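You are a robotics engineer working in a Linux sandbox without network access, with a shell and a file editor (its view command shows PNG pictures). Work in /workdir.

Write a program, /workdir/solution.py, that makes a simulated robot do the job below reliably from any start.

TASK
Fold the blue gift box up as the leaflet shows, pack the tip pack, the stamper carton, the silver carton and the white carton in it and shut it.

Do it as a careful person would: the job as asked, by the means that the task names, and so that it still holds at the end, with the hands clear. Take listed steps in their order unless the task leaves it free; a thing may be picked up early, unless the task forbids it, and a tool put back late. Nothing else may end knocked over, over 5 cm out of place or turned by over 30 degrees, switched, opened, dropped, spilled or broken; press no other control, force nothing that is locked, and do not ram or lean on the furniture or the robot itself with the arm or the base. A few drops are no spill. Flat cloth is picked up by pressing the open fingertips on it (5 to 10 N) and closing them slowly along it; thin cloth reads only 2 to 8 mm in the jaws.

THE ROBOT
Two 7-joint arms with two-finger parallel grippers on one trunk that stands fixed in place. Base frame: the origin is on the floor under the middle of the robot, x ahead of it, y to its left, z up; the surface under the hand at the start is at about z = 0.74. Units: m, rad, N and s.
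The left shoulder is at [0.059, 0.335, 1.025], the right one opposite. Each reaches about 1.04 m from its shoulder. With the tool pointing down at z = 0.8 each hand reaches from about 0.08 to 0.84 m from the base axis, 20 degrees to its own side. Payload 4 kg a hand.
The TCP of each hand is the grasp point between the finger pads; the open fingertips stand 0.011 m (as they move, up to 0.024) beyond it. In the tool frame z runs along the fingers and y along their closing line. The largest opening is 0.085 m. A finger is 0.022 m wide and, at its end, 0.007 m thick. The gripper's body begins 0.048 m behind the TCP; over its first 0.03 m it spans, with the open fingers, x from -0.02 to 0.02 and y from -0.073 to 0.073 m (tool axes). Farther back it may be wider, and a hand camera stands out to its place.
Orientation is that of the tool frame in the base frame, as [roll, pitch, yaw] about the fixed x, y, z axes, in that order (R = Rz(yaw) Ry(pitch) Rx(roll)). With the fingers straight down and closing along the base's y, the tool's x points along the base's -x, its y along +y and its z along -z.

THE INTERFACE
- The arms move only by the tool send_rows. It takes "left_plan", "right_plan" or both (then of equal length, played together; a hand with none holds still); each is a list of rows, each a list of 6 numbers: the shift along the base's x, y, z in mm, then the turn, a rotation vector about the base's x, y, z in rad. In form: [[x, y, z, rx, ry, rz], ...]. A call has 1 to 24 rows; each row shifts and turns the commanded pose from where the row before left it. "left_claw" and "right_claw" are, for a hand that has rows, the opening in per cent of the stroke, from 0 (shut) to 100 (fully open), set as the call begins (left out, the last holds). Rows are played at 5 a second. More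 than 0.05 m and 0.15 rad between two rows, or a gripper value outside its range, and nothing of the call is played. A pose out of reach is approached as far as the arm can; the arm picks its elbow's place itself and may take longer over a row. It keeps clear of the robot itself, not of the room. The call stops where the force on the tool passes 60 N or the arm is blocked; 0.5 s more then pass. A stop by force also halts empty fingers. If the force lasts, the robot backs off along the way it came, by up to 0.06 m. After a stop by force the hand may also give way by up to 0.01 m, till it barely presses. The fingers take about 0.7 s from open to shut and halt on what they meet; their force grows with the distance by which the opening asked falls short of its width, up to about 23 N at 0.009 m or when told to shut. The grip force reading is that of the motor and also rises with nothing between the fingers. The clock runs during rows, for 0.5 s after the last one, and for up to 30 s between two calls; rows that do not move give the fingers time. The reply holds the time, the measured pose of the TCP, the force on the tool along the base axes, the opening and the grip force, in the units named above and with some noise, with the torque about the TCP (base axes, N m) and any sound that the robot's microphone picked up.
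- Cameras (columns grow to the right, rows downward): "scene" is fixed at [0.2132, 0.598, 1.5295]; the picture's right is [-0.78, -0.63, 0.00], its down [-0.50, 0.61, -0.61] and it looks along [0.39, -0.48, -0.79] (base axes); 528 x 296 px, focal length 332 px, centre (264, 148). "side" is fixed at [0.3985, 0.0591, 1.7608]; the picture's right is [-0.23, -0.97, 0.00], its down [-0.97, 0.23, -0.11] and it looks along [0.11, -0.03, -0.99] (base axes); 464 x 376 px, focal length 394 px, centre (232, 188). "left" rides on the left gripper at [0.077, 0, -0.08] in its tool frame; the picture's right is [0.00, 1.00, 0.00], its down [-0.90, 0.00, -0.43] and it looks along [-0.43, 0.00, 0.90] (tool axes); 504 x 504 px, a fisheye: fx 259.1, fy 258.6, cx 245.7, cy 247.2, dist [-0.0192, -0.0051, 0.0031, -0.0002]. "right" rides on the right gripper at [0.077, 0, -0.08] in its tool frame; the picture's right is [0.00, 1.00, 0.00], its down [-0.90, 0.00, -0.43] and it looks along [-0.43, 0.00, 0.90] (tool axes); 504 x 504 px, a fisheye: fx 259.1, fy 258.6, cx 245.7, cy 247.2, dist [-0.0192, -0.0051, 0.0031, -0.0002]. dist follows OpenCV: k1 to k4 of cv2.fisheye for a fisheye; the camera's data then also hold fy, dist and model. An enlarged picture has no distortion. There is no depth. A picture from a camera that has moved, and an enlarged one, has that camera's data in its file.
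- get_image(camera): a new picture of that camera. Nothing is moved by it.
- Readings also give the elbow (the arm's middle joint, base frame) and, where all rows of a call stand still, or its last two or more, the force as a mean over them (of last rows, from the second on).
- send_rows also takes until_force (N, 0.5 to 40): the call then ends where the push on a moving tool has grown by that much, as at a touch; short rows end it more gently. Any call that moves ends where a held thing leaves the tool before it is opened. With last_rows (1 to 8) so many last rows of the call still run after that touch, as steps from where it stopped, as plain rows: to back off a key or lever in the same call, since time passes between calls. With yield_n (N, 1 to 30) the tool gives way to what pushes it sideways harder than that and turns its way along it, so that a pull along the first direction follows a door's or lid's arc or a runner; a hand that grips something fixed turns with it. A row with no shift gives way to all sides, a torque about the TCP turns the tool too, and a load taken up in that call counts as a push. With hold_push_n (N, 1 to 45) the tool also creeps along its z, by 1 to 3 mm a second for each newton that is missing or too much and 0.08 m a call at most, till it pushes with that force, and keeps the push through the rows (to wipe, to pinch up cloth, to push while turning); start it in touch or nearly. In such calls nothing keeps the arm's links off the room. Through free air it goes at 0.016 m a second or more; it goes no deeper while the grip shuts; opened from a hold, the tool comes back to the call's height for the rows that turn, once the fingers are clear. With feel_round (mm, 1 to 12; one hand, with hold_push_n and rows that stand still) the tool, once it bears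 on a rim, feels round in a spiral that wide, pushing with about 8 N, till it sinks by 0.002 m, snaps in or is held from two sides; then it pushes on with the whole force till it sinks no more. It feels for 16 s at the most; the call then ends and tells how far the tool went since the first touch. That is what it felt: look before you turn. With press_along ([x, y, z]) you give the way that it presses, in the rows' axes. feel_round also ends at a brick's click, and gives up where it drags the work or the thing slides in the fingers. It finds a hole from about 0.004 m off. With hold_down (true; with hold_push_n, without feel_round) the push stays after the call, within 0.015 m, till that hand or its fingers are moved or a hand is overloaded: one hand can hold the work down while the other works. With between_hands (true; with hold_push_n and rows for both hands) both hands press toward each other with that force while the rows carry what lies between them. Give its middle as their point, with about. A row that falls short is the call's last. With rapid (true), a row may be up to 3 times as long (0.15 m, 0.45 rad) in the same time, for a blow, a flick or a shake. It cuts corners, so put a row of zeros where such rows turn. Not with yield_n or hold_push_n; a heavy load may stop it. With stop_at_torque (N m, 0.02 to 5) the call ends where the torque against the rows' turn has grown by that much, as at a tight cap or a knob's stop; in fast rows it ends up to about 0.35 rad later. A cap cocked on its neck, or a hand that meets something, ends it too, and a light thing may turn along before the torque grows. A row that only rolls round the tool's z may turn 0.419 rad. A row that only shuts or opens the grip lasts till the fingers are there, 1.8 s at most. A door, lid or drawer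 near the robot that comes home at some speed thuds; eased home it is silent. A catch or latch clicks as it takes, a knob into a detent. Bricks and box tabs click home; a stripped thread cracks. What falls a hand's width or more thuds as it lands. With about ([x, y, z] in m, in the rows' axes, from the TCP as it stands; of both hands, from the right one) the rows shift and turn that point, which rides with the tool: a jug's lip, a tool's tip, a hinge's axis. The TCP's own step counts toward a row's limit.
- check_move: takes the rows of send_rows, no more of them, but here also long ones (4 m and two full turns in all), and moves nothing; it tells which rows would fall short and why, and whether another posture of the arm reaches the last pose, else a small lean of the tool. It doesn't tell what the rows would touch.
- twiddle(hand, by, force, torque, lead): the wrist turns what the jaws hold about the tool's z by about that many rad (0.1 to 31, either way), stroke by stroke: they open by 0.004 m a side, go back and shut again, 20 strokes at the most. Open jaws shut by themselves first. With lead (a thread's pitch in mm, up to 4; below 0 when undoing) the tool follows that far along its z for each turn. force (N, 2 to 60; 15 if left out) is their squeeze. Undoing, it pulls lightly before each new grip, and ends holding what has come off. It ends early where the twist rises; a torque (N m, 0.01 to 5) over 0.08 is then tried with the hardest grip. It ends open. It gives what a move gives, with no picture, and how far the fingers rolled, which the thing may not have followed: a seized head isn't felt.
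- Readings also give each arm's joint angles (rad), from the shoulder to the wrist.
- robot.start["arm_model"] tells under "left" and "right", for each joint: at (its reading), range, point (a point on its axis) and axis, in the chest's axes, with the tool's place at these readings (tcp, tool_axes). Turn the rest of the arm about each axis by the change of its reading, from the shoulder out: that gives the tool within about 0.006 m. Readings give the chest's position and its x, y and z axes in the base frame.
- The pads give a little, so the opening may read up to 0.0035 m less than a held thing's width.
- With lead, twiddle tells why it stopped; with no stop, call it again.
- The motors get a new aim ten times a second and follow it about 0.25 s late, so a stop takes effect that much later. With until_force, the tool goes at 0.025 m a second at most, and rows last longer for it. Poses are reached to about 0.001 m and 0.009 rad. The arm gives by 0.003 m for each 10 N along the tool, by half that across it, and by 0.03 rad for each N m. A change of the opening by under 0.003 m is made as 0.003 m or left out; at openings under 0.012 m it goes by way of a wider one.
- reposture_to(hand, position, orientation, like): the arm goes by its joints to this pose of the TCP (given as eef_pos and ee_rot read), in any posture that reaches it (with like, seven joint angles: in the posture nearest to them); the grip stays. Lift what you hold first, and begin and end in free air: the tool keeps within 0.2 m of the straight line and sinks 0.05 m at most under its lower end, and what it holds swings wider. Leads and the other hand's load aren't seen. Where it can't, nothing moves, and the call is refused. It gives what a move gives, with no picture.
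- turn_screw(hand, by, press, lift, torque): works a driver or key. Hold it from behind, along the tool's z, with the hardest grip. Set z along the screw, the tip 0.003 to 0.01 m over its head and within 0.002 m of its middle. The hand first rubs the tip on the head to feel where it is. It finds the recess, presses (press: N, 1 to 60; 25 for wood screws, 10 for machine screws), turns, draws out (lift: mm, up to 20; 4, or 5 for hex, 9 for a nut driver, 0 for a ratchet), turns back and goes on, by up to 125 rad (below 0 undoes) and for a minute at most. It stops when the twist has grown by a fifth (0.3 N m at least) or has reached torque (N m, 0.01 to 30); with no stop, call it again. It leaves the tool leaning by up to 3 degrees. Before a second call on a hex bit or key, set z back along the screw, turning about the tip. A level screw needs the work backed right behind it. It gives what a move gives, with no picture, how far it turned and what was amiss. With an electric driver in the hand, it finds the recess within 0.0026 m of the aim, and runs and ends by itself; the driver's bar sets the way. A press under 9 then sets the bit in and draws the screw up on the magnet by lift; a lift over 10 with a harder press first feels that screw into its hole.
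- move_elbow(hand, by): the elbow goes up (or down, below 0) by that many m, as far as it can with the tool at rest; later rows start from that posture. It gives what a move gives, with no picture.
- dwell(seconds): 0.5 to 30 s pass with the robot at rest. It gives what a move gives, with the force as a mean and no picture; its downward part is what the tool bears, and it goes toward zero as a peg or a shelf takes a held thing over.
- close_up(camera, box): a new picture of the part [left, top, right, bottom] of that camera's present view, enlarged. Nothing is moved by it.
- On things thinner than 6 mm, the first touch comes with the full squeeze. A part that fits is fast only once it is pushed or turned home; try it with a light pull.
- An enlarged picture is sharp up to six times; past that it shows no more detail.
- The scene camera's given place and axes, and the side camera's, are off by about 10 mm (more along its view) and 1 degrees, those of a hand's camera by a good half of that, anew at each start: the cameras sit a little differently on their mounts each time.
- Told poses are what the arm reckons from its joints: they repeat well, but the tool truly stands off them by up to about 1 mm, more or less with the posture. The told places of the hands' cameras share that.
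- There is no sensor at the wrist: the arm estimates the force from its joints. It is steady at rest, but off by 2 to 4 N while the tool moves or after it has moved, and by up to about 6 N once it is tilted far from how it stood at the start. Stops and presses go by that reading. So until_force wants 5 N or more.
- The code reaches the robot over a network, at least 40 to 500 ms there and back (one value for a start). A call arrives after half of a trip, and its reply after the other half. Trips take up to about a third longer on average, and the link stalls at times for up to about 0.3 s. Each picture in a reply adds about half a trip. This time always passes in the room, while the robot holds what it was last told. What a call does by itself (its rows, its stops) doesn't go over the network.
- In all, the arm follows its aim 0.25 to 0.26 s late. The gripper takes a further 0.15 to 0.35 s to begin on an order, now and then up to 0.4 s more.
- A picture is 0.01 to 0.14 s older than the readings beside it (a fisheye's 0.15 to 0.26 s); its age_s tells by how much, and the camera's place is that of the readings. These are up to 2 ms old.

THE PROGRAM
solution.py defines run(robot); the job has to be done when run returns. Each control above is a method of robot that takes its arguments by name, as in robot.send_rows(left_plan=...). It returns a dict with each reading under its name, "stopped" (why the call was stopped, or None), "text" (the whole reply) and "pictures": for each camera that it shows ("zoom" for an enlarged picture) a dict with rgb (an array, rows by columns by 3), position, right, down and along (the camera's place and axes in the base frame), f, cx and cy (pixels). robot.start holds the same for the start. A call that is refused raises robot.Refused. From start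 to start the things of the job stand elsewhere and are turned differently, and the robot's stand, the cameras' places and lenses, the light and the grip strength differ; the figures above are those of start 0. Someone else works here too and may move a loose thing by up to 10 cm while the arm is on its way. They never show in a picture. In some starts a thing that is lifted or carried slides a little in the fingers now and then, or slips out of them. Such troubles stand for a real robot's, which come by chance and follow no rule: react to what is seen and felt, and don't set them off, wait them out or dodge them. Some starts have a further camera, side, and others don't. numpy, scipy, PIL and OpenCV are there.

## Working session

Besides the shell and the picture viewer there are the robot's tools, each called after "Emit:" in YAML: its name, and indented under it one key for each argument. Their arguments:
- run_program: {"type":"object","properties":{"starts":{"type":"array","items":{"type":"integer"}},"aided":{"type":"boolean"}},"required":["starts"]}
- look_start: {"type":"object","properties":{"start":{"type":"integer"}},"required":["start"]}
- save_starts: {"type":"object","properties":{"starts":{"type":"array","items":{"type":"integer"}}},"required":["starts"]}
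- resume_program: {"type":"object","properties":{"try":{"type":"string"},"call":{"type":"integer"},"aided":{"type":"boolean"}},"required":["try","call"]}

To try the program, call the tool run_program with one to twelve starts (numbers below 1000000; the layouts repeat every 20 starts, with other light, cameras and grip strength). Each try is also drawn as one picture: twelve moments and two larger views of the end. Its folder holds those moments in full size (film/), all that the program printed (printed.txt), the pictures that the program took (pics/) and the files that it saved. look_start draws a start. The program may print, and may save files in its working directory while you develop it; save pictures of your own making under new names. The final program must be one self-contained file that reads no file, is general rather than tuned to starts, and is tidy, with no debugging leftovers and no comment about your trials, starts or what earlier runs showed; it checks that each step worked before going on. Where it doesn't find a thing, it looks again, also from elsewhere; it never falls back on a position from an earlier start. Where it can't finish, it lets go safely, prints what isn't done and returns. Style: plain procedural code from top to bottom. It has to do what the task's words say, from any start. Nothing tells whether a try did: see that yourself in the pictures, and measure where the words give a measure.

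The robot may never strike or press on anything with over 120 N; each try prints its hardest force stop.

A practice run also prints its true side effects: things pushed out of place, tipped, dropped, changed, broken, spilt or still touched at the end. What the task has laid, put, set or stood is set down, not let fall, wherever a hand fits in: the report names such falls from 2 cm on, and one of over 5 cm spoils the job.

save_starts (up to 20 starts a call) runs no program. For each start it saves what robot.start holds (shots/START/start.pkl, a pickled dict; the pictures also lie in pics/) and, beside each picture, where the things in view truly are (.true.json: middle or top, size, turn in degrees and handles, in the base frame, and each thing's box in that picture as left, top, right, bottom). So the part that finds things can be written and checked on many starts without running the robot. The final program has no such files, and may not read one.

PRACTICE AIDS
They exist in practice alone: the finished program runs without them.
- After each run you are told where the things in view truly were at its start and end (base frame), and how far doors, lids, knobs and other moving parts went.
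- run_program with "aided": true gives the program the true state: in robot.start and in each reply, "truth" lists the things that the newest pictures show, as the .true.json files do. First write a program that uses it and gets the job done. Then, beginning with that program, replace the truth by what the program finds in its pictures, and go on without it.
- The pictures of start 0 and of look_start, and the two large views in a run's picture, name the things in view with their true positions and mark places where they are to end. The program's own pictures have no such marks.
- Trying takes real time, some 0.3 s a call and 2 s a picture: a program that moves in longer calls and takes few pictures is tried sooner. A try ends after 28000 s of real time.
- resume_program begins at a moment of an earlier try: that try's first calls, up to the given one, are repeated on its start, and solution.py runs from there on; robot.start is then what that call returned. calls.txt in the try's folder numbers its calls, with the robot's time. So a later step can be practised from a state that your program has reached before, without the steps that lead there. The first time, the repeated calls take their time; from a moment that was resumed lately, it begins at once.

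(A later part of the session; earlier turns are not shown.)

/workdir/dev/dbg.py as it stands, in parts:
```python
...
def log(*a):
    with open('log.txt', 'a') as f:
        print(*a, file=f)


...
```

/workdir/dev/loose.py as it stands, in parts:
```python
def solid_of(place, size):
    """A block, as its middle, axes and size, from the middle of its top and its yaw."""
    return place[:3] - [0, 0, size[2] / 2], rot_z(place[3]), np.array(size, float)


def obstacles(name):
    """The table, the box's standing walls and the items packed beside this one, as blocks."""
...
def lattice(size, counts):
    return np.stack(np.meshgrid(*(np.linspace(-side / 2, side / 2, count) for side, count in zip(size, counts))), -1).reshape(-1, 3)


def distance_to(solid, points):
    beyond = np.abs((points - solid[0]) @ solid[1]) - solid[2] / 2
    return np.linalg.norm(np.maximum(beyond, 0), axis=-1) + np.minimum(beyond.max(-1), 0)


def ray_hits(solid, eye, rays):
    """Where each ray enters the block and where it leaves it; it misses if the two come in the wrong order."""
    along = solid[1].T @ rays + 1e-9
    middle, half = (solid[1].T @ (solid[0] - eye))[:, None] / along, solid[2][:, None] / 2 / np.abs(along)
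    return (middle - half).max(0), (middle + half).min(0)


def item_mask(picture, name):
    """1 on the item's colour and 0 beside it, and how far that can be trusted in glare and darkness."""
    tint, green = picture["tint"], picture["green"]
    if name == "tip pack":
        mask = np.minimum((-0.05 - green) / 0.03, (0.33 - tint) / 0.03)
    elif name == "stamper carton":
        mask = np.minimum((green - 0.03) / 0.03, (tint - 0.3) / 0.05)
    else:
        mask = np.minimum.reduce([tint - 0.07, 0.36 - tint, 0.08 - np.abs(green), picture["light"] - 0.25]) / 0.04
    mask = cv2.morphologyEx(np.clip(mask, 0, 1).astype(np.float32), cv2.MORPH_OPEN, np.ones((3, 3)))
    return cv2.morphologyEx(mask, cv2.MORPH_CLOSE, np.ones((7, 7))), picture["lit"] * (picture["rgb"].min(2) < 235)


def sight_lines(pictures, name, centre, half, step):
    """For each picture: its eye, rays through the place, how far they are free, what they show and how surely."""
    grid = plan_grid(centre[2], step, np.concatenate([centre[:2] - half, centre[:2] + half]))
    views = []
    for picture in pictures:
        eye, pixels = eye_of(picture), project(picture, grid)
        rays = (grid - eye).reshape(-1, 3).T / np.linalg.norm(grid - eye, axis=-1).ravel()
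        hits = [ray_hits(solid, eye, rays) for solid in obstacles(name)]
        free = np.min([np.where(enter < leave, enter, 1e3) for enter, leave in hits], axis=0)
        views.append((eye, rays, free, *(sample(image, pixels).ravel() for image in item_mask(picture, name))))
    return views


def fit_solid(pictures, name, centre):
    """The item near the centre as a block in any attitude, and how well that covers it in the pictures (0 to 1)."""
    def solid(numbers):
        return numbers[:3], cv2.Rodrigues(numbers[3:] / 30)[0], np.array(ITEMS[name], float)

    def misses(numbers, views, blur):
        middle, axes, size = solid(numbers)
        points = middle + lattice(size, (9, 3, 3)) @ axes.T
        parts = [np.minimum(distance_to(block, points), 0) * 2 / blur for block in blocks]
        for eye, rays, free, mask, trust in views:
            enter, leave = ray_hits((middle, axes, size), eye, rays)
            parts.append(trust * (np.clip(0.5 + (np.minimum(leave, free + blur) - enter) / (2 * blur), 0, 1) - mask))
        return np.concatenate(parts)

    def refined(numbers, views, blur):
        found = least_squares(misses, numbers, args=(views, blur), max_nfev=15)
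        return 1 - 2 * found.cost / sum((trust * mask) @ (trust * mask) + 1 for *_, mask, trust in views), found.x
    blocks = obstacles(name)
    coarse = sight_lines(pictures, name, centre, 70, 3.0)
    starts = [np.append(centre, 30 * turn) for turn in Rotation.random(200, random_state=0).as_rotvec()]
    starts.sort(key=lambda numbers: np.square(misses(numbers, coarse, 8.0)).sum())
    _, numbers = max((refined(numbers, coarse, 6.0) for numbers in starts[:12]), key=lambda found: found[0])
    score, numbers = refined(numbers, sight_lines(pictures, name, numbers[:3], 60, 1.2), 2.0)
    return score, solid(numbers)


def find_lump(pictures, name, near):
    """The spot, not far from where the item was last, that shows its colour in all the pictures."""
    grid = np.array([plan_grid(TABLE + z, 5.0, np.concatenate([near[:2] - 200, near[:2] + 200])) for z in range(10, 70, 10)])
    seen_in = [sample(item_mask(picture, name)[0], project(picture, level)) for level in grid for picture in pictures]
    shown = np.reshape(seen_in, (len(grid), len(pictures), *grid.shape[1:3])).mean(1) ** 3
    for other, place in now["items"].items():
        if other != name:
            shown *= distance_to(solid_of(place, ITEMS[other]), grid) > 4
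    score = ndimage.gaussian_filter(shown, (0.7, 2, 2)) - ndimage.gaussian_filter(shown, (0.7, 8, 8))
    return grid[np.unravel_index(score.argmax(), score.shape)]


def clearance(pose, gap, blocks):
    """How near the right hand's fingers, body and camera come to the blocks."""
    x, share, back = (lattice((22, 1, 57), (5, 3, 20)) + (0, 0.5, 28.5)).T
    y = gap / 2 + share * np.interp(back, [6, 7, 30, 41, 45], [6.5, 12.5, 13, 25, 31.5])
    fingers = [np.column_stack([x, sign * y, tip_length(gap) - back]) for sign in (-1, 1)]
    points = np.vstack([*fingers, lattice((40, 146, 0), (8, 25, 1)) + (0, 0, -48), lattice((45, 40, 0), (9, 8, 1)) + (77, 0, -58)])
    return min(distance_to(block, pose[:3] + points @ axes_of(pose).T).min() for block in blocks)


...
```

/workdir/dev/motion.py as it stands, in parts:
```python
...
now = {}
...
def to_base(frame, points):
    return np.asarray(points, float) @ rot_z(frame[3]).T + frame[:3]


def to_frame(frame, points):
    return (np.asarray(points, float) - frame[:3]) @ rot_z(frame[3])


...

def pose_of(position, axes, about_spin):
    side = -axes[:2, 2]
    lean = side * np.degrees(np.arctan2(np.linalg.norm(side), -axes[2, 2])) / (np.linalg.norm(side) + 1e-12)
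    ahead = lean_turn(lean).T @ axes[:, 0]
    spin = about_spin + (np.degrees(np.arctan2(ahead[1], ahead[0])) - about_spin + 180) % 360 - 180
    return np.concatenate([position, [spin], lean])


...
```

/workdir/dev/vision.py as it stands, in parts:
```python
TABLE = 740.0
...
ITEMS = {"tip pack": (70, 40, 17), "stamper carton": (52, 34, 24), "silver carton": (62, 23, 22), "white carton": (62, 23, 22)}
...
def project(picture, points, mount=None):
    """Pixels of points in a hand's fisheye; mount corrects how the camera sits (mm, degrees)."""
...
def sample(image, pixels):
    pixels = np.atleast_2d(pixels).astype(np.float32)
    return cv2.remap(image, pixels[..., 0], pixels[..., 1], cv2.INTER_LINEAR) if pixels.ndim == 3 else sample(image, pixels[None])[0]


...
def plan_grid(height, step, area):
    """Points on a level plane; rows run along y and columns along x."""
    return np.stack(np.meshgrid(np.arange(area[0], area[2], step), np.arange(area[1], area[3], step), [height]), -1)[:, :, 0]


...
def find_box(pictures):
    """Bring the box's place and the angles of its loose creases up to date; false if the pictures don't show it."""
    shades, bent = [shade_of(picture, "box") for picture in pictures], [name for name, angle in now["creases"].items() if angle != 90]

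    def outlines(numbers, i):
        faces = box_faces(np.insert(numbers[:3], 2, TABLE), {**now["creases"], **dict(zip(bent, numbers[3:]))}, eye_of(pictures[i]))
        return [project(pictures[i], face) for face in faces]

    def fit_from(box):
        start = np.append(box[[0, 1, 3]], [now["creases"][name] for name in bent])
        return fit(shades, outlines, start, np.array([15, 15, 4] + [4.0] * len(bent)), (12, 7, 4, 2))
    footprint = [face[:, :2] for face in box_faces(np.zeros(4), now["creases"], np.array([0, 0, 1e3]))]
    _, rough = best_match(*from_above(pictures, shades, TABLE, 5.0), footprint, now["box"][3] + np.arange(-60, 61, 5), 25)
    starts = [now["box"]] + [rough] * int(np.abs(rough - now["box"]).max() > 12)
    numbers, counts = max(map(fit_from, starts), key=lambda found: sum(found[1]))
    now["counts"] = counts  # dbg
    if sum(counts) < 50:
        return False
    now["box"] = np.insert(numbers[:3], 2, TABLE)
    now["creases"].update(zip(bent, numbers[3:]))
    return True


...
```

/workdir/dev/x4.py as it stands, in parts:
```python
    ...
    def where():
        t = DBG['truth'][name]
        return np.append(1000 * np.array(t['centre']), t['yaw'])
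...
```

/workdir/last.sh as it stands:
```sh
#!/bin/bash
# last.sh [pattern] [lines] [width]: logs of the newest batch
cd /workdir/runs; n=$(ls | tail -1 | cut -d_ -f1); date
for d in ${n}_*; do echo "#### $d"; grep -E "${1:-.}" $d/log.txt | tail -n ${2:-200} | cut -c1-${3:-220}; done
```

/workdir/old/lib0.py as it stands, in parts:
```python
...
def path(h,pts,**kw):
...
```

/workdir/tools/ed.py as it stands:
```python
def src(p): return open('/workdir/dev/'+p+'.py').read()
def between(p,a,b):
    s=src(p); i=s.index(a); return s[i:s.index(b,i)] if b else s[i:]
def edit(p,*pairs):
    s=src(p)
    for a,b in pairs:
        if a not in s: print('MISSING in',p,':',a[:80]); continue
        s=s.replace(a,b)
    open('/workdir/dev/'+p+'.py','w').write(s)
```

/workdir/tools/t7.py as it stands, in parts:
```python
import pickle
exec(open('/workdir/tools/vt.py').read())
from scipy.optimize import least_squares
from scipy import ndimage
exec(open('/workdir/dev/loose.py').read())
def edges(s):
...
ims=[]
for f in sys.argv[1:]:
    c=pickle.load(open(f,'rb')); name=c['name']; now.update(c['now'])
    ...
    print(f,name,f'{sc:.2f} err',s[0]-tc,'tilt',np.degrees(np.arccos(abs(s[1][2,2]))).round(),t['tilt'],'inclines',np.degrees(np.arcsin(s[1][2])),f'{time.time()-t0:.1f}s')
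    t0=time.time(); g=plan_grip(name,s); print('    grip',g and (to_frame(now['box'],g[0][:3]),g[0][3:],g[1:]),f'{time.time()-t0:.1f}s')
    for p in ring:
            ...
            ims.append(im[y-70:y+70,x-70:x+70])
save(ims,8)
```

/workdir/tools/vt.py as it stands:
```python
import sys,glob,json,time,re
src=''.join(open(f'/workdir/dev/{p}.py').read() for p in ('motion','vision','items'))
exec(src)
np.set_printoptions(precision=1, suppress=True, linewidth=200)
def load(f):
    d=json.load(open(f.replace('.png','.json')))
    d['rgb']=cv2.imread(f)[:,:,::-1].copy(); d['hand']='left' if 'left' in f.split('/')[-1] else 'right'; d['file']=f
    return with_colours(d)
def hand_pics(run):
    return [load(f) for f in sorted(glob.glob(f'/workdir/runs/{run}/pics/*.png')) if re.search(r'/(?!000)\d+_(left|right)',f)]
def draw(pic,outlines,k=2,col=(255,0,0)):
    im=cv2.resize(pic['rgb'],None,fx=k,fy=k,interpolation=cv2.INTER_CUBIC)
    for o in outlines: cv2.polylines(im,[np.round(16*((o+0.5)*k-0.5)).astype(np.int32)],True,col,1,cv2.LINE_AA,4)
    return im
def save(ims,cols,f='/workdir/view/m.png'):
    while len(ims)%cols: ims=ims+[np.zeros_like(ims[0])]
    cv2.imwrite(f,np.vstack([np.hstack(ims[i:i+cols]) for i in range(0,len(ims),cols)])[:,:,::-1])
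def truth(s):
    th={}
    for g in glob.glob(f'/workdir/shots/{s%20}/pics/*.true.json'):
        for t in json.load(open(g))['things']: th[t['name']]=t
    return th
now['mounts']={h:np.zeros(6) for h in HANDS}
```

View /workdir/view/m.png

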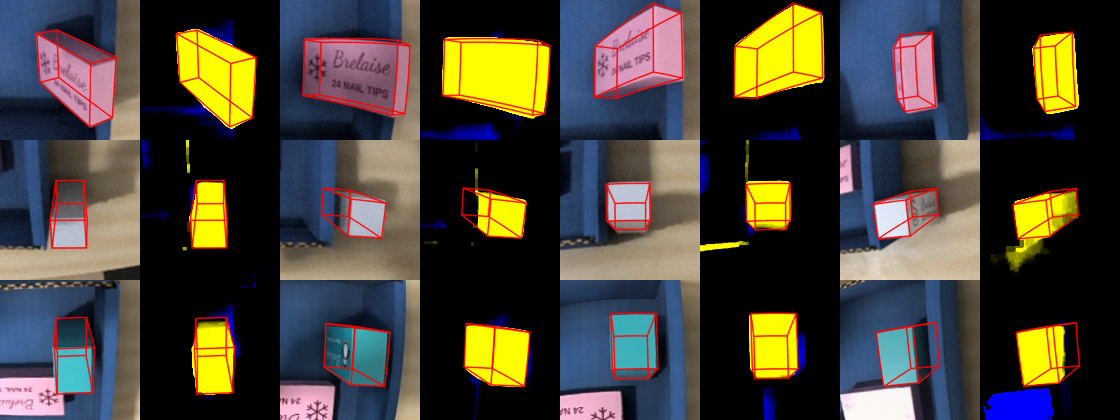

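Emit:
resume_program:
  try: "058_start25"
  call: 302
  aided: true

```text
start 25: the program ran to its end; ended at 1430 s after 494 calls; force stops 0; side effects: gift tips was dropped, not set down; picture: runs/064_start25/film.png
truly, at the start (base frame, m): blue gift box middle [0.457, 0.0, 0.741], turned -39.0 degrees; tip pack middle [0.306, -0.205, 0.756], turned -146.0 degrees; blue gift box inside top [0.458, 0.001, 0.743], turned -39.0 degrees; stamper carton middle [0.349, -0.263, 0.76], turned -143.0 degrees; silver carton middle [0.39, -0.317, 0.759], turned -145.0 degrees; white carton middle [0.428, -0.369, 0.759], turned -144.0 degrees; blue gift box front wall middle [0.4, -0.07, 0.741], turned to -0.0 degrees (shut 90.0, open 0.0); blue gift box left front ear middle [0.317, -0.005, 0.741], turned to -0.0 degrees (shut 90.0, open 0.0); blue gift box wall top middle [0.382, -0.092, 0.741], turned to -0.0 degrees (shut 90.0, open 0.0); blue gift box left side middle [0.375, 0.067, 0.741], turned to -0.0 degrees (shut 90.0, open 0.0); blue gift box inner wall middle [0.365, -0.112, 0.741], turned to 0.0 degrees (shut 90.0, open 0.0); blue gift box right front ear middle [0.48, -0.138, 0.741], turned to -0.0 degrees (shut 90.0, open 0.0); blue gift box back wall middle [0.514, 0.07, 0.741], turned to -0.0 degrees (shut 90.0, open 0.0); blue gift box left back ear middle [0.432, 0.137, 0.741], turned to 0.0 degrees (shut 90.0, open 0.0); blue gift box right side middle [0.539, -0.067, 0.741], turned to -0.0 degrees (shut 90.0, open 0.0); blue gift box right back ear middle [0.596, 0.003, 0.741], turned to 0.0 degrees (shut 90.0, open 0.0)
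truly, at the end (base frame, m): blue gift box middle [0.649, 0.16, 0.741], turned -9.0 degrees; tip pack middle [0.637, 0.173, 0.751], turned 80.0 degrees; blue gift box inside top [0.649, 0.161, 0.743], turned -9.0 degrees; stamper carton middle [0.671, 0.146, 0.755], turned -100.0 degrees; silver carton middle [0.602, 0.153, 0.754], turned -100.0 degrees; white carton middle [0.56, 0.078, 0.771], turned -102.0 degrees; blue gift box wall top middle [0.639, 0.097, 0.789], turned to 92.5 degrees (shut 90.0, open 0.0); blue gift box left side middle [0.568, 0.173, 0.766], turned to 89.5 degrees (shut 90.0, open 0.0); blue gift box inner wall middle [0.639, 0.101, 0.766], turned to 86.7 degrees (shut 90.0, open 0.0); blue gift box front wall middle [0.638, 0.094, 0.766], turned to 89.4 degrees (shut 90.0, open 0.0); blue gift box left back ear middle [0.605, 0.233, 0.766], turned to 84.7 degrees (shut 90.0, open 0.0); blue gift box lid flap middle [0.683, 0.374, 0.846], turned to 56.1 degrees (shut 90.0, open 0.0); blue gift box back wall middle [0.663, 0.246, 0.753], turned to 29.6 degrees (shut 90.0, open 0.0); blue gift box left lid wing middle [0.597, 0.325, 0.813], turned to 90.2 degrees (shut 90.0, open 0.0); blue gift box right side middle [0.729, 0.147, 0.766], turned to 89.5 degrees (shut 90.0, open 0.0); blue gift box right back ear middle [0.713, 0.216, 0.766], turned to 83.8 degrees (shut 90.0, open 0.0)
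truly, parts that move: blue gift box front wall turns from 90 (shut) to 0 (open) degrees: -0 at the start, -0 to 89.4 on the way, 89.4 at the end; blue gift box left front ear turns from 90 (shut) to 0 (open) degrees: -0 at the start, -0 to 89.6 on the way, 89.6 at the end; blue gift box wall top turns from 90 (shut) to 0 (open) degrees: -0 at the start, -0 to 92.6 on the way, 92.5 at the end; blue gift box left side turns from 90 (shut) to 0 (open) degrees: -0 at the start, -0 to 89.5 on the way, 89.5 at the end; blue gift box inner wall turns from 90 (shut) to 0 (open) degrees: 0 at the start, 0 to 86.7 on the way, 86.7 at the end; blue gift box right front ear turns from 90 (shut) to 0 (open) degrees: -0 at the start, -0 to 89.6 on the way, 89.6 at the end; blue gift box back wall turns from 90 (shut) to 0 (open) degrees: -0 at the start, -0 to 30 on the way, 29.6 at the end; blue gift box left back ear turns from 90 (shut) to 0 (open) degrees: 0 at the start, 0 to 84.8 on the way, 84.7 at the end
With the tip pack: it has slipped from the fingers
With the stamper carton: it has slipped from the fingers
With the stamper carton: it has slipped from the fingers
With the silver carton: it has slipped from the fingers
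With the white carton: it has slipped from the fingers
With the white carton: it isn't to be seen where it fell
With the white carton: it wasn't caught
With the white carton: it isn't to be seen where it fell
With the white carton: the fingers met something on their way to it
With the white carton: it wasn't caught
With the white carton: it isn't to be seen where it fell
With the white carton: a move was stopped: right hand out of reach, approached as far as the arm can: row 1 (row 1: joint 4 at its end (1 is at the shoulder); short by 0.018 m and 0.0 rad)
Not done: packing it, shutting it (the white carton doesn't lie in the box).
```

```bash
cd /workdir && ./last.sh . 150 175 | grep -v rough | sed -E 's/ \| +box\[[^]]*\] [-0-9.]+ t0//'
```

```text
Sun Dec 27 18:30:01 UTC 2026
#### 064_start25
== pack_up (call 303, 594s) elbow before -0.157
595s   look [506.4 162.3  -9.6] [218, 197] box[-0.5  0.6] 0.6 t0 lfe=90/nan rfe=90/nan lbe=90/nan rbe=82/nan BW=31/30
== tip pack4.5 (call 306, 595s) elbow before -0.157
   fit tip pack 0.69 0.48 0.22 0.29 [ 304.6 -204.9  765.    33. ] (70, 40, 17) err[-1.4  0.1] z0 -1 t0 uv[-136.  -395.7   16. ]
631s grip 70 r:[-138.4 -394.7   13.9] F[-1. -1.  4.] g68.7 | lbe=85 rbe=84 box[-0.5  0.6] 0.6 t0
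636s   look [506.2 162.5  -9.6] [215, 71] box[-0.3  0.4] 0.6 t0 lfe=90/nan rfe=90/nan lbe=90/85
   DROP tip pack v=-61 moving=False
!! it has slipped from the fingers
652s   look [506.4 162.3  -9.7] [217, 195] box[-0.5  0.6] 0.7 t0 lfe=90/nan rfe=90/nan lbe=90/85
   solid tip pack 0.97 uv[-20.    5.2  14.8] inclines[ -0.3   4.6 -85.4] err[-0.5 -0.2  3.8] tilt 175/180
   fit tip pack 0.83 0.37 [ 486.9  170.5  759.8 -103.5] (70, 40, 17) err[-1.1 -0.5] z-0 -0 t180 uv[-19.6   5.5  11. ]
== stamper carton4.5 (call 356, 682s) elbow before -0.351
   fit stamper carton 0.79 0.71 0.61 0.70 [ 347.9 -263.2  772.    37. ] (52, 34, 24) err[-1.1 -0.2] z0 0 t0 uv[ -83.1 -445.8   20. ]
696s grip 52 r:[ -82.9 -445.6   17.8] F[-1. -1.  1.] g52.0 | lfe=90 rfe=90 box[-0.5  0.6] 0.7 t0
700s   look [506.  162.7  -9.7] [217, 89] box[-0.   0.3] 0.7 t0 lbe=90/85
   DROP stamper carton v=-24 moving=True
!! it has slipped from the fingers
715s   look [506.3 162.2  -9.7] [219, 209] box[-0.4  0.7] 0.7 t0 lbe=90/85
   solid stamper carton 0.95 uv[28.8 20.3 19. ] inclines[-0.8 11.7 78.2] err[-0.9 -0.6  4. ] tilt 12/180
   plan (array([17.7, 20.4, 28.9]), array([-9.3,  0.1,  0.8]), (np.float64(52.0), np.float64(11.742425359508644)))
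753s grip 52.0 r:[17.3 19.  10. ] F[ 0. -0.  1.] g52.0
760s down r:[   0.5 -165.2    8.1] F[-1.  0.  2.] g52.0
   solid stamper carton 0.93 uv[   0.3 -152.    11.8] inclines[-0.1 -0.5 89.5] err[-0.   0.3 -0.2] tilt 0/180
   fit stamper carton 0.73 0.85 0.55 0.63 [480.4  11.9 764.  170.5] (52, 34, 24) err[-0.6 -0.1] z0 -1 t180 uv[   0.4 -152.3   12. ]
800s grip 52 r:[   0.7 -153.2    9.7] F[ 0. -2.  0.] g52.0
804s   look [505.9 162.7  -9.7] [214, 97] box[ 0.2 -0.6] 0.7 t0 lbe=90/85
   DROP stamper carton v=-48 moving=False
!! it has slipped from the fingers
820s   look [506.3 161.9  -9.6] [219, 212] box[-0.3  0. ] 0.6 t0 lbe=90/85
   solid stamper carton 0.93 uv[24.6  8.4 19.1] inclines[ 2.8 11.3 78.3] err[-1.   0.1  4.1] tilt 12/0
   plan (array([24.6,  7.7, 33.5]), array([-8.5, -0.4, -2.8]), (np.float64(52.0), np.float64(11.329023606568029)))
856s grip 52.0 r:[24.2  8.4 13.7] F[ 0. -1.  0.] g52.4
864s down r:[  -0.2 -154.8   14.6] F[-2. -1.  0.] g52.4
   solid stamper carton 0.88 uv[  -0.7 -151.6   12.2] inclines[-1.1  1.2 88.4] err[-0.7 -0.4  0.2] tilt 2/0
   fit stamper carton 0.69 0.83 0.54 0.59 [479.8  12.2 764.   -8. ] (52, 34, 24) err[-1.2 -0.8] z0 1 t0 uv[  -0.1 -151.1   12. ]
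903s grip 52 r:[  -1.6 -153.4    9.3] F[-1. -0.  2.] g52.0
908s   look [506.  162.9  -9.8] [218, 97] box[ 0.1 -0.8] 0.8 t0 lbe=90/85
917s down r:[22.1  1.2 11.8] F[-0. -1.  2.] g52.0
   fit stamper carton 0.84 0.74 [525.4 160.5 766.8  81.2] (52, 34, 24) err[-0.6 -0.5] z-0 1 t0 uv[20.   1.6 15. ]
== silver carton4.5 (call 504, 924s) elbow before -0.2949
   fit silver carton 0.45 0.30 [ 389.2 -317.8  770.    35. ] (62, 23, 22) err[-0.8 -0.8] z0 0 t0 uv[ -33.  -492.6   19. ]
938s grip 62 r:[ -33.7 -494.5   17.9] F[ 0. -1.  2.] g61.9
943s   look [505.7 162.6  -9.8] [230, 66] box[ 0.4 -0.5] 0.8 t0 lbe=90/85
   DROP silver carton v=-12 moving=True
!! it has slipped from the fingers
958s   look [506.6 162.5  -9.8] [228, 201] box[-0.5 -0.6] 0.8 t0 lbe=90/85 rbe=88/84
   solid silver carton 0.95 uv[-66.3 -22.4  16.4] inclines[ 0.1  4.1 85.9] err[-0.5 -0.4  2.4] tilt 4/0
   fit silver carton 0.62 [437.  151.2 764.8  82.3] (62, 23, 22) err[-1.  -0.8] z-0 1 t0 uv[-65.9 -21.9  14. ]
   plan None
1002s nudged r:[-57.8   0.2  24.3] F[-1. -2.  4.] g18.0
   fit silver carton 0.69 [449.8 168.2 764.8  80.2] (62, 23, 22) err[-0.2 -0.8] z-0 -1 t0 uv[-56.9  -3.1  14. ]
== white carton4.5 (call 555, 1007s) elbow before -0.282
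   fit white carton 0.42 0.25 [ 427.1 -369.4  770.    36. ] (62, 23, 22) err[-0.9 -0.4] z0 0 t0 uv[  12.5 -537.1   19. ]
1021s grip 62 r:[  11.2 -536.3   18. ] F[-0. -2.  1.] g61.9
1026s   look [515.2 174.6 -10.7] [152, 60] box[0.7 0.6] 0.7 t0 lbe=90/85 rbe=89/84 BW=37/30
   DROP white carton v=-65 moving=False
!! it has slipped from the fingers
1041s   look [515.7 173.6 -10.5] [180, 151] box[0.  1.4] 0.5 t0 lbe=90/85 rbe=90/84 BW=37/30 rw=98/91
   solid white carton 0.23 uv[ 329.  -136.3   90. ] inclines[-0.1 85.7  4.3] err[ 255.4 -102.3   59. ] tilt 86/90
!! it isn't to be seen where it fell
   fit white carton 0.17 0.18 [564.9  93.6 762.   32. ] (62, 23, 22) err[ 5.9 11.6] z-40 -48 t90 uv[ 59.2 -82.2  31. ]
   fit white carton 0.28 [526.3 179.5 764.8  82. ] (62, 23, 22) err[-32.7  97.5] z-37 2 t90 uv[ 59.2 -82.2  31. ]
   plan None
1133s nudged r:[57.1 -1.1 26.3] F[-2. -0.  5.] g18.4
   fit white carton 0.26 [565.9 154.1 764.8  58.5] (62, 23, 22) err[ 5.9 76.1] z-37 -19 t91 uv[ 61. -86.  31.]
   plan (array([49.9, -8.9, 35. ]), array([-31.5,  -0. ,  -0. ]), (np.float64(62.0), np.float64(0.0)))
1149s grip 62.0 r:[50.9 -8.9 16.5] F[-0. -1.  3.] g56.1
!! it wasn't caught
1159s   look [558.8 163.4 -12.7] [174, 189] box[0.1 0.6] 0.7 t0 lbe=90/85 rbe=89/84 BW=37/30 rw=102/91
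   solid white carton 0.45 uv[ 245.6 -147.7   57.7] inclines[-35.5  19.2 -48.1] err[ 205.8 -112.7   26.7] tilt 138/90
!! it isn't to be seen where it fell
   fit white carton 0.29 [581.6 143.8 764.8  77.5] (62, 23, 22) err[21.6 65.8] z-37 -0 t90 uv[ 20.  -83.1  31. ]
   plan (array([ 26.6, -14.1,  31.8]), array([77.5, -0. , -0. ]), (np.float64(23.0), np.float64(0.0)))
!! the fingers met something on their way to it
1223s   look [558.9 163.5 -12.4] [174, 158] box[-0.   0.5] 0.4 t0 lbe=90/85 rbe=90/84 BW=37/30 rw=103/91
   solid white carton 0.46 uv[ 251.3 -152.4   53.1] inclines[-28.8  10.4 -59.1] err[ 211.5 -117.4   22.1] tilt 149/90
   plan (array([ 248.4, -157.2,   70.2]), array([191.2, -12.5, -13.2]), (np.float64(23.0), np.float64(14.28668072399212)))
1260s grip 23.0 r:[ 252.6 -152.    48.5] F[ 0. -0.  0.] g10.9
!! it wasn't caught
1277s   look [558.9 163.4 -12.4] [176, 163] box[-0.   0.6] 0.4 t0 lbe=90/85 rbe=90/84 BW=37/30 rw=105/91
   solid white carton 0.37 uv[ 326.3 -287.6   45.4] inclines[-16.6  45.3 -40.1] err[ 256.  -265.6   14.4] tilt 130/90
!! it isn't to be seen where it fell
   fit white carton 0.07 0.07 [ 787.   -17.6  770.  -149.2] (62, 23, 22) err[227.  -95.6] z-32 -47 t90 uv[ 19.4 -83.2  31. ]
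   fit white carton 0.43 [493.1 159.9 764.8  78. ] (62, 23, 22) err[-66.9  81.9] z-37 0 t90 uv[ 19.4 -83.2  31. ]
   plan None
1377s nudged r:[54.3  1.4 24.2] F[-2. -1.  4.] g18.0
!! a move was stopped: right hand out of reach, approached as far as the arm can: row 1 (row 1: joint 4 at its end (1 is at the shoulder); short by 0.018 m and 0.0 rad)
   >> right hand out of reach, approached as far as the arm can: row 4 (row 4: joint 4 at its end (1 is at the shoulder); short by 0.014 m and 0.0 rad)
1390s   look [653.5 157.7  -9.5] [143, 133] box[-4.8  1.6] 0.5 t0 lbe=90/85 rbe=89/84 BW=36/30 rw=109/90
   solid white carton 0.93 uv[-50.6 -13.6  17.2] inclines[ 0.2 -2.8 87.2] err[ 41.4  74.6 -13.8] tilt 3/90
   fit white carton 0.43 [600.9 152.6 764.8 -99. ] (62, 23, 22) err[40.9 74.6] z-37 3 t90 uv[-79.1 -94.   31. ]
Not done: the white carton doesn't lie in the box
```

```bash
cd /workdir && ls runs/064_start25/*.pkl | tr '\n' ' '; python3 - <<'E'
import pickle
exec(open('/workdir/tools/vt.py').read())
from scipy import ndimage
exec(open('/workdir/dev/loose.py').read())
c=pickle.load(open('runs/064_start25/case6.pkl','rb')); now.update(c['now']); print(c['name'])
fs=[f for f in sorted(glob.glob('runs/064_start25/pics/*.png')) if re.search(r'/\d+_right',f)]
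pos=[json.load(open(f.replace('.png','.json')))['position'] for f in fs]
i=int(np.argmin([np.linalg.norm(np.subtract(p,c['ring'][0]['position'])) for p in pos])); print(fs[i-4:i])
ps=[load(f) for f in fs[i-4:i]]
ims=[p['rgb'][:400] for p in ps]
for p in ps:
    m=item_mask(p,c['name']); ims.append(np.dstack([m[0]*255,m[0]*255,(1-m[1])*255]).astype(np.uint8)[:400])
save([cv2.resize(i,None,fx=.75,fy=.75,interpolation=cv2.INTER_AREA) for i in ims],4)
E
```

```text
runs/064_start25/case0.pkl runs/064_start25/case1.pkl runs/064_start25/case10.pkl runs/064_start25/case2.pkl runs/064_start25/case3.pkl runs/064_start25/case4.pkl runs/064_start25/case5.pkl runs/064_start25/case6.pkl runs/064_start25/case7.pkl runs/064_start25/case8.pkl runs/064_start25/case9.pkl white carton
['runs/064_start25/pics/635_right.png', 'runs/064_start25/pics/637_right.png', 'runs/064_start25/pics/639_right.png', 'runs/064_start25/pics/641_right.png']
```

View /workdir/view/m.png

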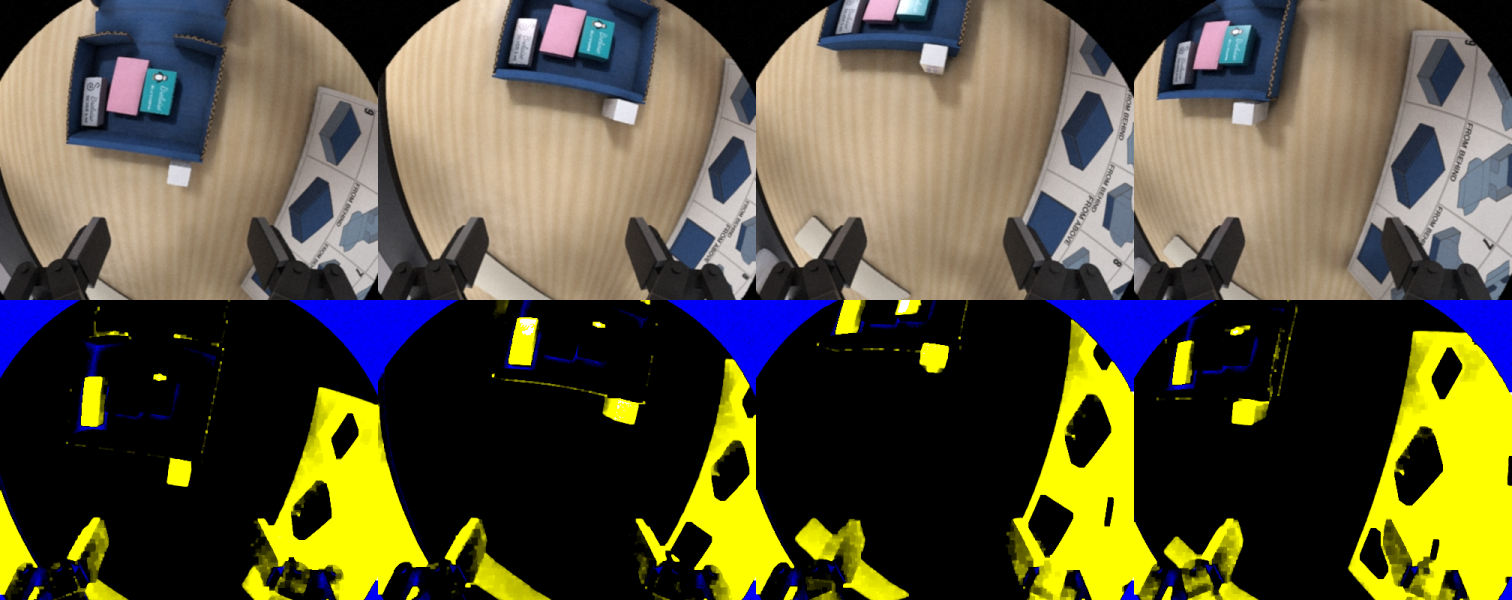

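```bash
cd /workdir && python3 - <<'E'
import glob,re,collections,numpy as np
d=collections.defaultdict(list)
for f in glob.glob('runs/05[5-8]*/log.txt')+glob.glob('runs/064*/log.txt'):
    for l in open(f):
        m=re.match(r'\s+fit (\w+) \w+ ([\d. ]+) \[.*err\[\s*(\S+)\s+(\S+)\s*\] z(\S+) (\S+) t(\d+) uv\[\s*(\S+)\s+(\S+)',l)
        if m:
            sc=max(map(float,m[2].split())); ok=np.hypot(float(m[3]),float(m[4]))<3 and abs(float(m[5]))<3
            d[m[1],abs(float(m[9]))<66,ok].append(sc)
for k in sorted(d): print(k,len(d[k]),np.percentile(d[k],[0,10,50,100]).round(2))
E
python3 - <<'E'
import sys; sys.path.insert(0,'/workdir/tools')
from ed import *
edit('loose',('''    return cv2.morphologyEx(mask, cv2.MORPH_CLOSE, np.ones((7, 7))), picture["lit"] * (picture["rgb"].min(2) < 235)
''','''    trust = picture["lit"] * (picture["rgb"].min(2) < 235)
    trust[int(picture["cy"]) + 40:] = 0
    if ITEMS[name][1] < 30:
        _, patches, stats, _ = cv2.connectedComponentsWithStats((mask > 0.3).astype(np.uint8))
        trust[(patches > 0) & (stats[patches, 2:4].max(-1) > 130)] = 0
    return cv2.morphologyEx(mask, cv2.MORPH_CLOSE, np.ones((7, 7))), trust
'''),('in glare and darkness."""','in glare, darkness and wide pale patches."""'),
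(between('loose','def fit_solid(','def clearance('),'''def fit_solid(pictures, name, centre):
    """The item near the centre as a block in any attitude, and how well that covers it in the pictures (0 to 1)."""
    blocks, size = obstacles(name), np.array(ITEMS[name], float)

    def misses(numbers, views, blur):
        middle, axes, halo = numbers[:3], cv2.Rodrigues(numbers[3:6] / 30)[0], numbers[6]
        points = middle + lattice(size, (9, 3, 3)) @ axes.T
        parts = [np.minimum(distance_to(block, points), 0) * 2 / blur for block in blocks] + [[2 * halo / blur]]
        for eye, rays, free, mask, trust in views:
            enter, leave = ray_hits((middle, axes, size + halo), eye, rays)
            parts.append(trust * (np.clip(0.5 + (np.minimum(leave, free + blur) - enter) / (2 * blur), 0, 1) - mask))
        return np.concatenate(parts)

    def refined(numbers, views, blur):
        found = least_squares(misses, numbers, args=(views, blur), max_nfev=15)
        return 1 - 2 * found.cost / sum((trust * mask) @ (trust * mask) + 10 for *_, mask, trust in views), found.x
    coarse = sight_lines(pictures, name, centre, 70, 3.0)
    starts = [np.concatenate([centre, 30 * turn, [0]]) for turn in Rotation.random(200, random_state=0).as_rotvec()]
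    starts.sort(key=lambda numbers: np.square(misses(numbers, coarse, 8.0)).sum())
    _, numbers = max((refined(numbers, coarse, 6.0) for numbers in starts[:12]), key=lambda found: found[0])
    score, numbers = refined(numbers, sight_lines(pictures, name, numbers[:3], 55, 1.2), 2.0)
    return score, (numbers[:3], cv2.Rodrigues(numbers[3:6] / 30)[0], size)


def find_lump(pictures, name, near):
    """The spot, not far from where the item was last, that shows its colour in all the pictures."""
    grid = np.array([plan_grid(TABLE + z, 5.0, np.concatenate([near[:2] - 220, near[:2] + 220])) for z in range(10, 70, 10)])
    masks = [np.multiply(*item_mask(picture, name)) for picture in pictures]
    shown = np.array([np.mean([sample(mask, project(picture, level)) for picture, mask in zip(pictures, masks)], axis=0) ** 3 for level in grid])
    for other, place in now["items"].items():
        if other != name:
            shown *= distance_to(solid_of(place, now["packed"].get(other, ITEMS[other])), grid) > 4
    score = ndimage.gaussian_filter(shown, (0.7, 1.5, 1.5)) - ndimage.gaussian_filter(shown, (0.7, 8, 8))
    return grid[np.unravel_index((score / (1 + np.sum((grid - near) ** 2, axis=-1) / 150 ** 2)).argmax(), score.shape)]


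'''))
edit('vision',('''    now["box"] = np.insert(numbers[:3], 2, TABLE)
''','''    box = np.insert(numbers[:3], 2, TABLE)
    for name in now["packed"]:
        place = now["items"][name]
        now["items"][name] = np.append(to_base(box, to_frame(now["box"], place[:3])), place[3] + box[3] - now["box"][3])
    now["box"] = box
'''))
E
sed -i "s/^    t0=time.time(); g=plan/    if 'q' in sys.argv[-1][-2:]: continue\n&/; s/for f in sys.argv\[1:\]:/for f in [a for a in sys.argv[1:] if a.endswith('.pkl')]:/; s/^save(ims,8)/ims and save(ims,8)/" tools/t7.py; python3 tools/t7.py runs/0{59,60,62}_*/case0.pkl runs/064*/case[0-5].pkl q | cut -c1-170
```

```text
('silver', False, True) 15 [0.43 0.43 0.47 0.51]
('silver', True, True) 23 [0.62 0.64 0.7  0.73]
('stamper', False, True) 17 [0.78 0.79 0.83 0.87]
('stamper', True, np.False_) 7 [0.74 0.74 0.75 0.8 ]
('stamper', True, True) 15 [0.78 0.79 0.8  0.84]
('tip', False, np.False_) 5 [0.21 0.22 0.25 0.44]
('tip', False, True) 17 [0.62 0.66 0.69 0.73]
('tip', True, np.False_) 19 [0.21 0.23 0.4  0.45]
('tip', True, True) 22 [0.54 0.8  0.83 0.87]
('white', False, np.False_) 8 [0.07 0.09 0.27 0.43]
('white', False, True) 15 [0.42 0.42 0.45 0.5 ]
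('white', True, True) 21 [0.59 0.59 0.62 0.66]
lump [  0.  10. -27.] lump [  0.  10. -27.] runs/059_start25/case0.pkl tip pack 0.99 err [-0.5 -0.1 -0.1] tilt 58.0 57 inclines [ 58.    2.4 -31.9] 4.0s
lump [0. 5. 9.] lump [ 0.  0. 19.] runs/060_start32/case0.pkl silver carton 0.88 err [ 0.6 -0.2  1.4] tilt 86.0 90 inclines [86.1  1.6  3.5] 4.9s
lump [ 0. 10.  1.] lump [ 0.  0. 11.] runs/062_start23/case0.pkl stamper carton 0.96 err [-0.4 -1.4  1.1] tilt 89.0 90 inclines [-88.1   1.3  -1.4] 4.3s
lump [ 5. 15.  9.] runs/064_start25/case0.pkl tip pack 0.98 err [-0.4 -0.1  2.2] tilt 3.0 180 inclines [  0.    2.7 -87.3] 4.3s
lump [ 0. 10.  5.] runs/064_start25/case1.pkl stamper carton 0.95 err [-0.6 -0.1  6.4] tilt 15.0 180 inclines [ 5.2 13.5 75.4] 4.5s
lump [ 5.  0. -2.] runs/064_start25/case2.pkl stamper carton 0.96 err [-0.   0.5  3.4] tilt 3.0 180 inclines [-0.8 -3.  86.9] 3.4s
lump [ 0. 10. -5.] runs/064_start25/case3.pkl stamper carton 0.94 err [-0.9 -0.   4.7] tilt 12.0 0 inclines [-1.6 11.9 78. ] 3.9s
lump [-5.  0. -2.] runs/064_start25/case4.pkl stamper carton 0.91 err [-0.6 -0.4  4.3] tilt 11.0 0 inclines [-10.2  -2.9 -79.4] 3.7s
lump [ 5. 15.  6.] runs/064_start25/case5.pkl silver carton 0.94 err [ 1.  -0.3  5.7] tilt 77.0 0 inclines [ 0.6 77.1 12.9] 5.3s
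```

```bash
cd /workdir && grep -h 'fit stamper' runs/058*/log.txt | grep '(52, 24' | head -4 | cut -c1-150; python3 tools/t7.py runs/064*/case[145].pkl >/dev/null; python3 -c "
import cv2; im=cv2.imread('view/m.png'); cv2.imwrite('view/m.png',cv2.resize(im,None,fx=1.4,fy=1.4))"
```

```text
(no output)
```

View /workdir/view/m.png

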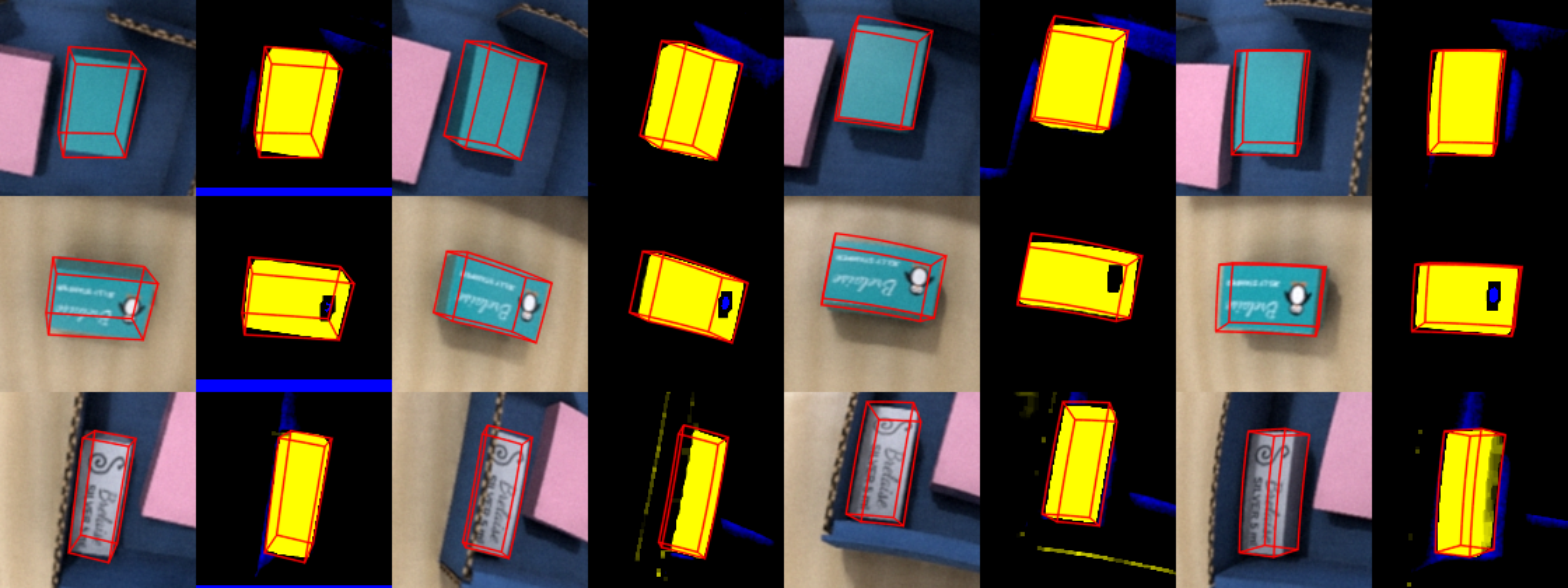

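```bash
cd /workdir && python3 - <<'E'
import sys; sys.path.insert(0,'/workdir/tools')
from ed import *
edit('loose',(between('loose','def ray_hits(','def item_mask('),'''def ray_hits(solid, eye, rays):
    """How far along each ray meets the block, and how far within the block's outline it passes."""
    middle, half, along = (solid[1].T @ (solid[0] - eye))[:, None], solid[2][:, None] / 2, solid[1].T @ rays + 1e-9
    one, two = [1, 2, 0], [2, 0, 1]
    within = half[one] * abs(along[two]) + half[two] * abs(along[one]) - abs(middle[one] * along[two] - middle[two] * along[one])
    return (middle / along - half / abs(along)).max(0), (within / np.sqrt(1 - along ** 2 + 1e-6)).min(0)


'''),('''for solid in obstacles(name)]
        free = np.min([np.where(enter < leave, enter, 1e3) for enter, leave in hits], axis=0)''','''for solid in obstacles(name)[2:]]
        free = np.min([np.where(within > 0, far, 1e3) for far, within in hits], axis=0)'''),
('''            enter, leave = ray_hits((middle, axes, size + halo), eye, rays)
            parts.append(trust * (np.clip(0.5 + (np.minimum(leave, free + blur) - enter) / (2 * blur), 0, 1) - mask))
''','''            far, within = ray_hits((middle, axes, size), eye, rays)
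            parts.append(trust * (np.clip(0.5 + np.minimum(within + halo, free - far + blur) / (2 * blur), 0, 1) - mask))
'''),('[[2 * halo / blur]]','[[8 * halo / blur]]'),('coarse, 8.0','coarse, 5.0'),('coarse, 6.0','coarse, 3.0'),('55, 1.2), 2.0','55, 1.2), 1.0'))
E
python3 tools/t7.py runs/0{59,60,62}_*/case0.pkl runs/064*/case[0-5].pkl q | cut -c1-170; grep -h 'fit stamper' runs/058*/log.txt | cut -c1-150 | sed -n 2,7p
```

```text
lump [  0.  10. -27.] lump [  0.  10. -27.] runs/059_start25/case0.pkl tip pack 0.99 err [-0.5 -0.2  0.3] tilt 58.0 57 inclines [57.8 -2.3 32.1] 5.3s
lump [0. 5. 9.] lump [ 0.  0. 19.] runs/060_start32/case0.pkl silver carton 0.90 err [0.6 1.  0.5] tilt 87.0 90 inclines [87.3 -0.9  2.6] 5.7s
lump [ 0. 10.  1.] lump [ 0.  0. 11.] runs/062_start23/case0.pkl stamper carton 0.97 err [-0.5 -1.2  1.7] tilt 88.0 90 inclines [-87.8  -1.1   1.9] 5.1s
lump [ 5. 15.  9.] runs/064_start25/case0.pkl tip pack 0.98 err [-0.4 -0.   2.6] tilt 4.0 180 inclines [ -0.1   3.7 -86.3] 4.8s
lump [ 0. 10.  5.] runs/064_start25/case1.pkl stamper carton 0.96 err [-0.8 -0.6  4.9] tilt 12.0 180 inclines [ -0.6 -12.5 -77.5] 5.2s
lump [ 5.  0. -2.] runs/064_start25/case2.pkl stamper carton 0.95 err [-0.1  0.5  2.2] tilt 2.0 180 inclines [ -0.1   2.3 -87.7] 5.2s
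lump [ 0. 10. -5.] runs/064_start25/case3.pkl stamper carton 0.94 err [-1.  -0.2  4.3] tilt 12.0 0 inclines [ -0.9 -11.5 -78.5] 5.9s
lump [-5.  0. -2.] runs/064_start25/case4.pkl stamper carton 0.91 err [-0.8 -0.4  2.6] tilt 5.0 0 inclines [-4.1  2.3 85.3] 5.5s
lump [ 5. 15.  6.] runs/064_start25/case5.pkl silver carton 0.95 err [-0.7 -0.1  3. ] tilt 6.0 0 inclines [ -0.9   6.1 -83.9] 6.0s
   fit stamper carton 0.80 0.70 [518.2 161.5 766.8  86.2] (52, 34, 24) err[-2.8 -0.5] z-0 5 t0 uv[23.7  2.3 15. ]
   fit stamper carton 0.74 0.73 [526.5 159.7 766.8  77.2] (52, 34, 24) err[ 5.5 -2.3] z-0 -4 t0 uv[23.4  2.2 15. ]
   fit stamper carton 0.87 0.77 0.73 0.86 [ 507.  -156.5  772.    92. ] (52, 34, 24) err[ 0.  -1.5] z0 -1 t0 uv[  60.4 -314.3   20. ]
   fit stamper carton 0.82 0.73 [517.8 163.9 766.8  83.8] (52, 34, 24) err[-0.2 -1.1] z-0 3 t0 uv[21.   3.1 15. ]
   fit stamper carton 0.74 0.65 [525.6 162.3 766.8  74.8] (52, 34, 24) err[ 7.6 -2.7] z-0 -6 t0 uv[21.1  2.8 15. ]
   fit stamper carton 0.79 0.72 0.64 0.69 [ 636.  -143.6  772.    28. ] (52, 34, 24) err[-2.   0.4] z0 -1 t0 uv[ 180.6 -284.4   20. ]
```

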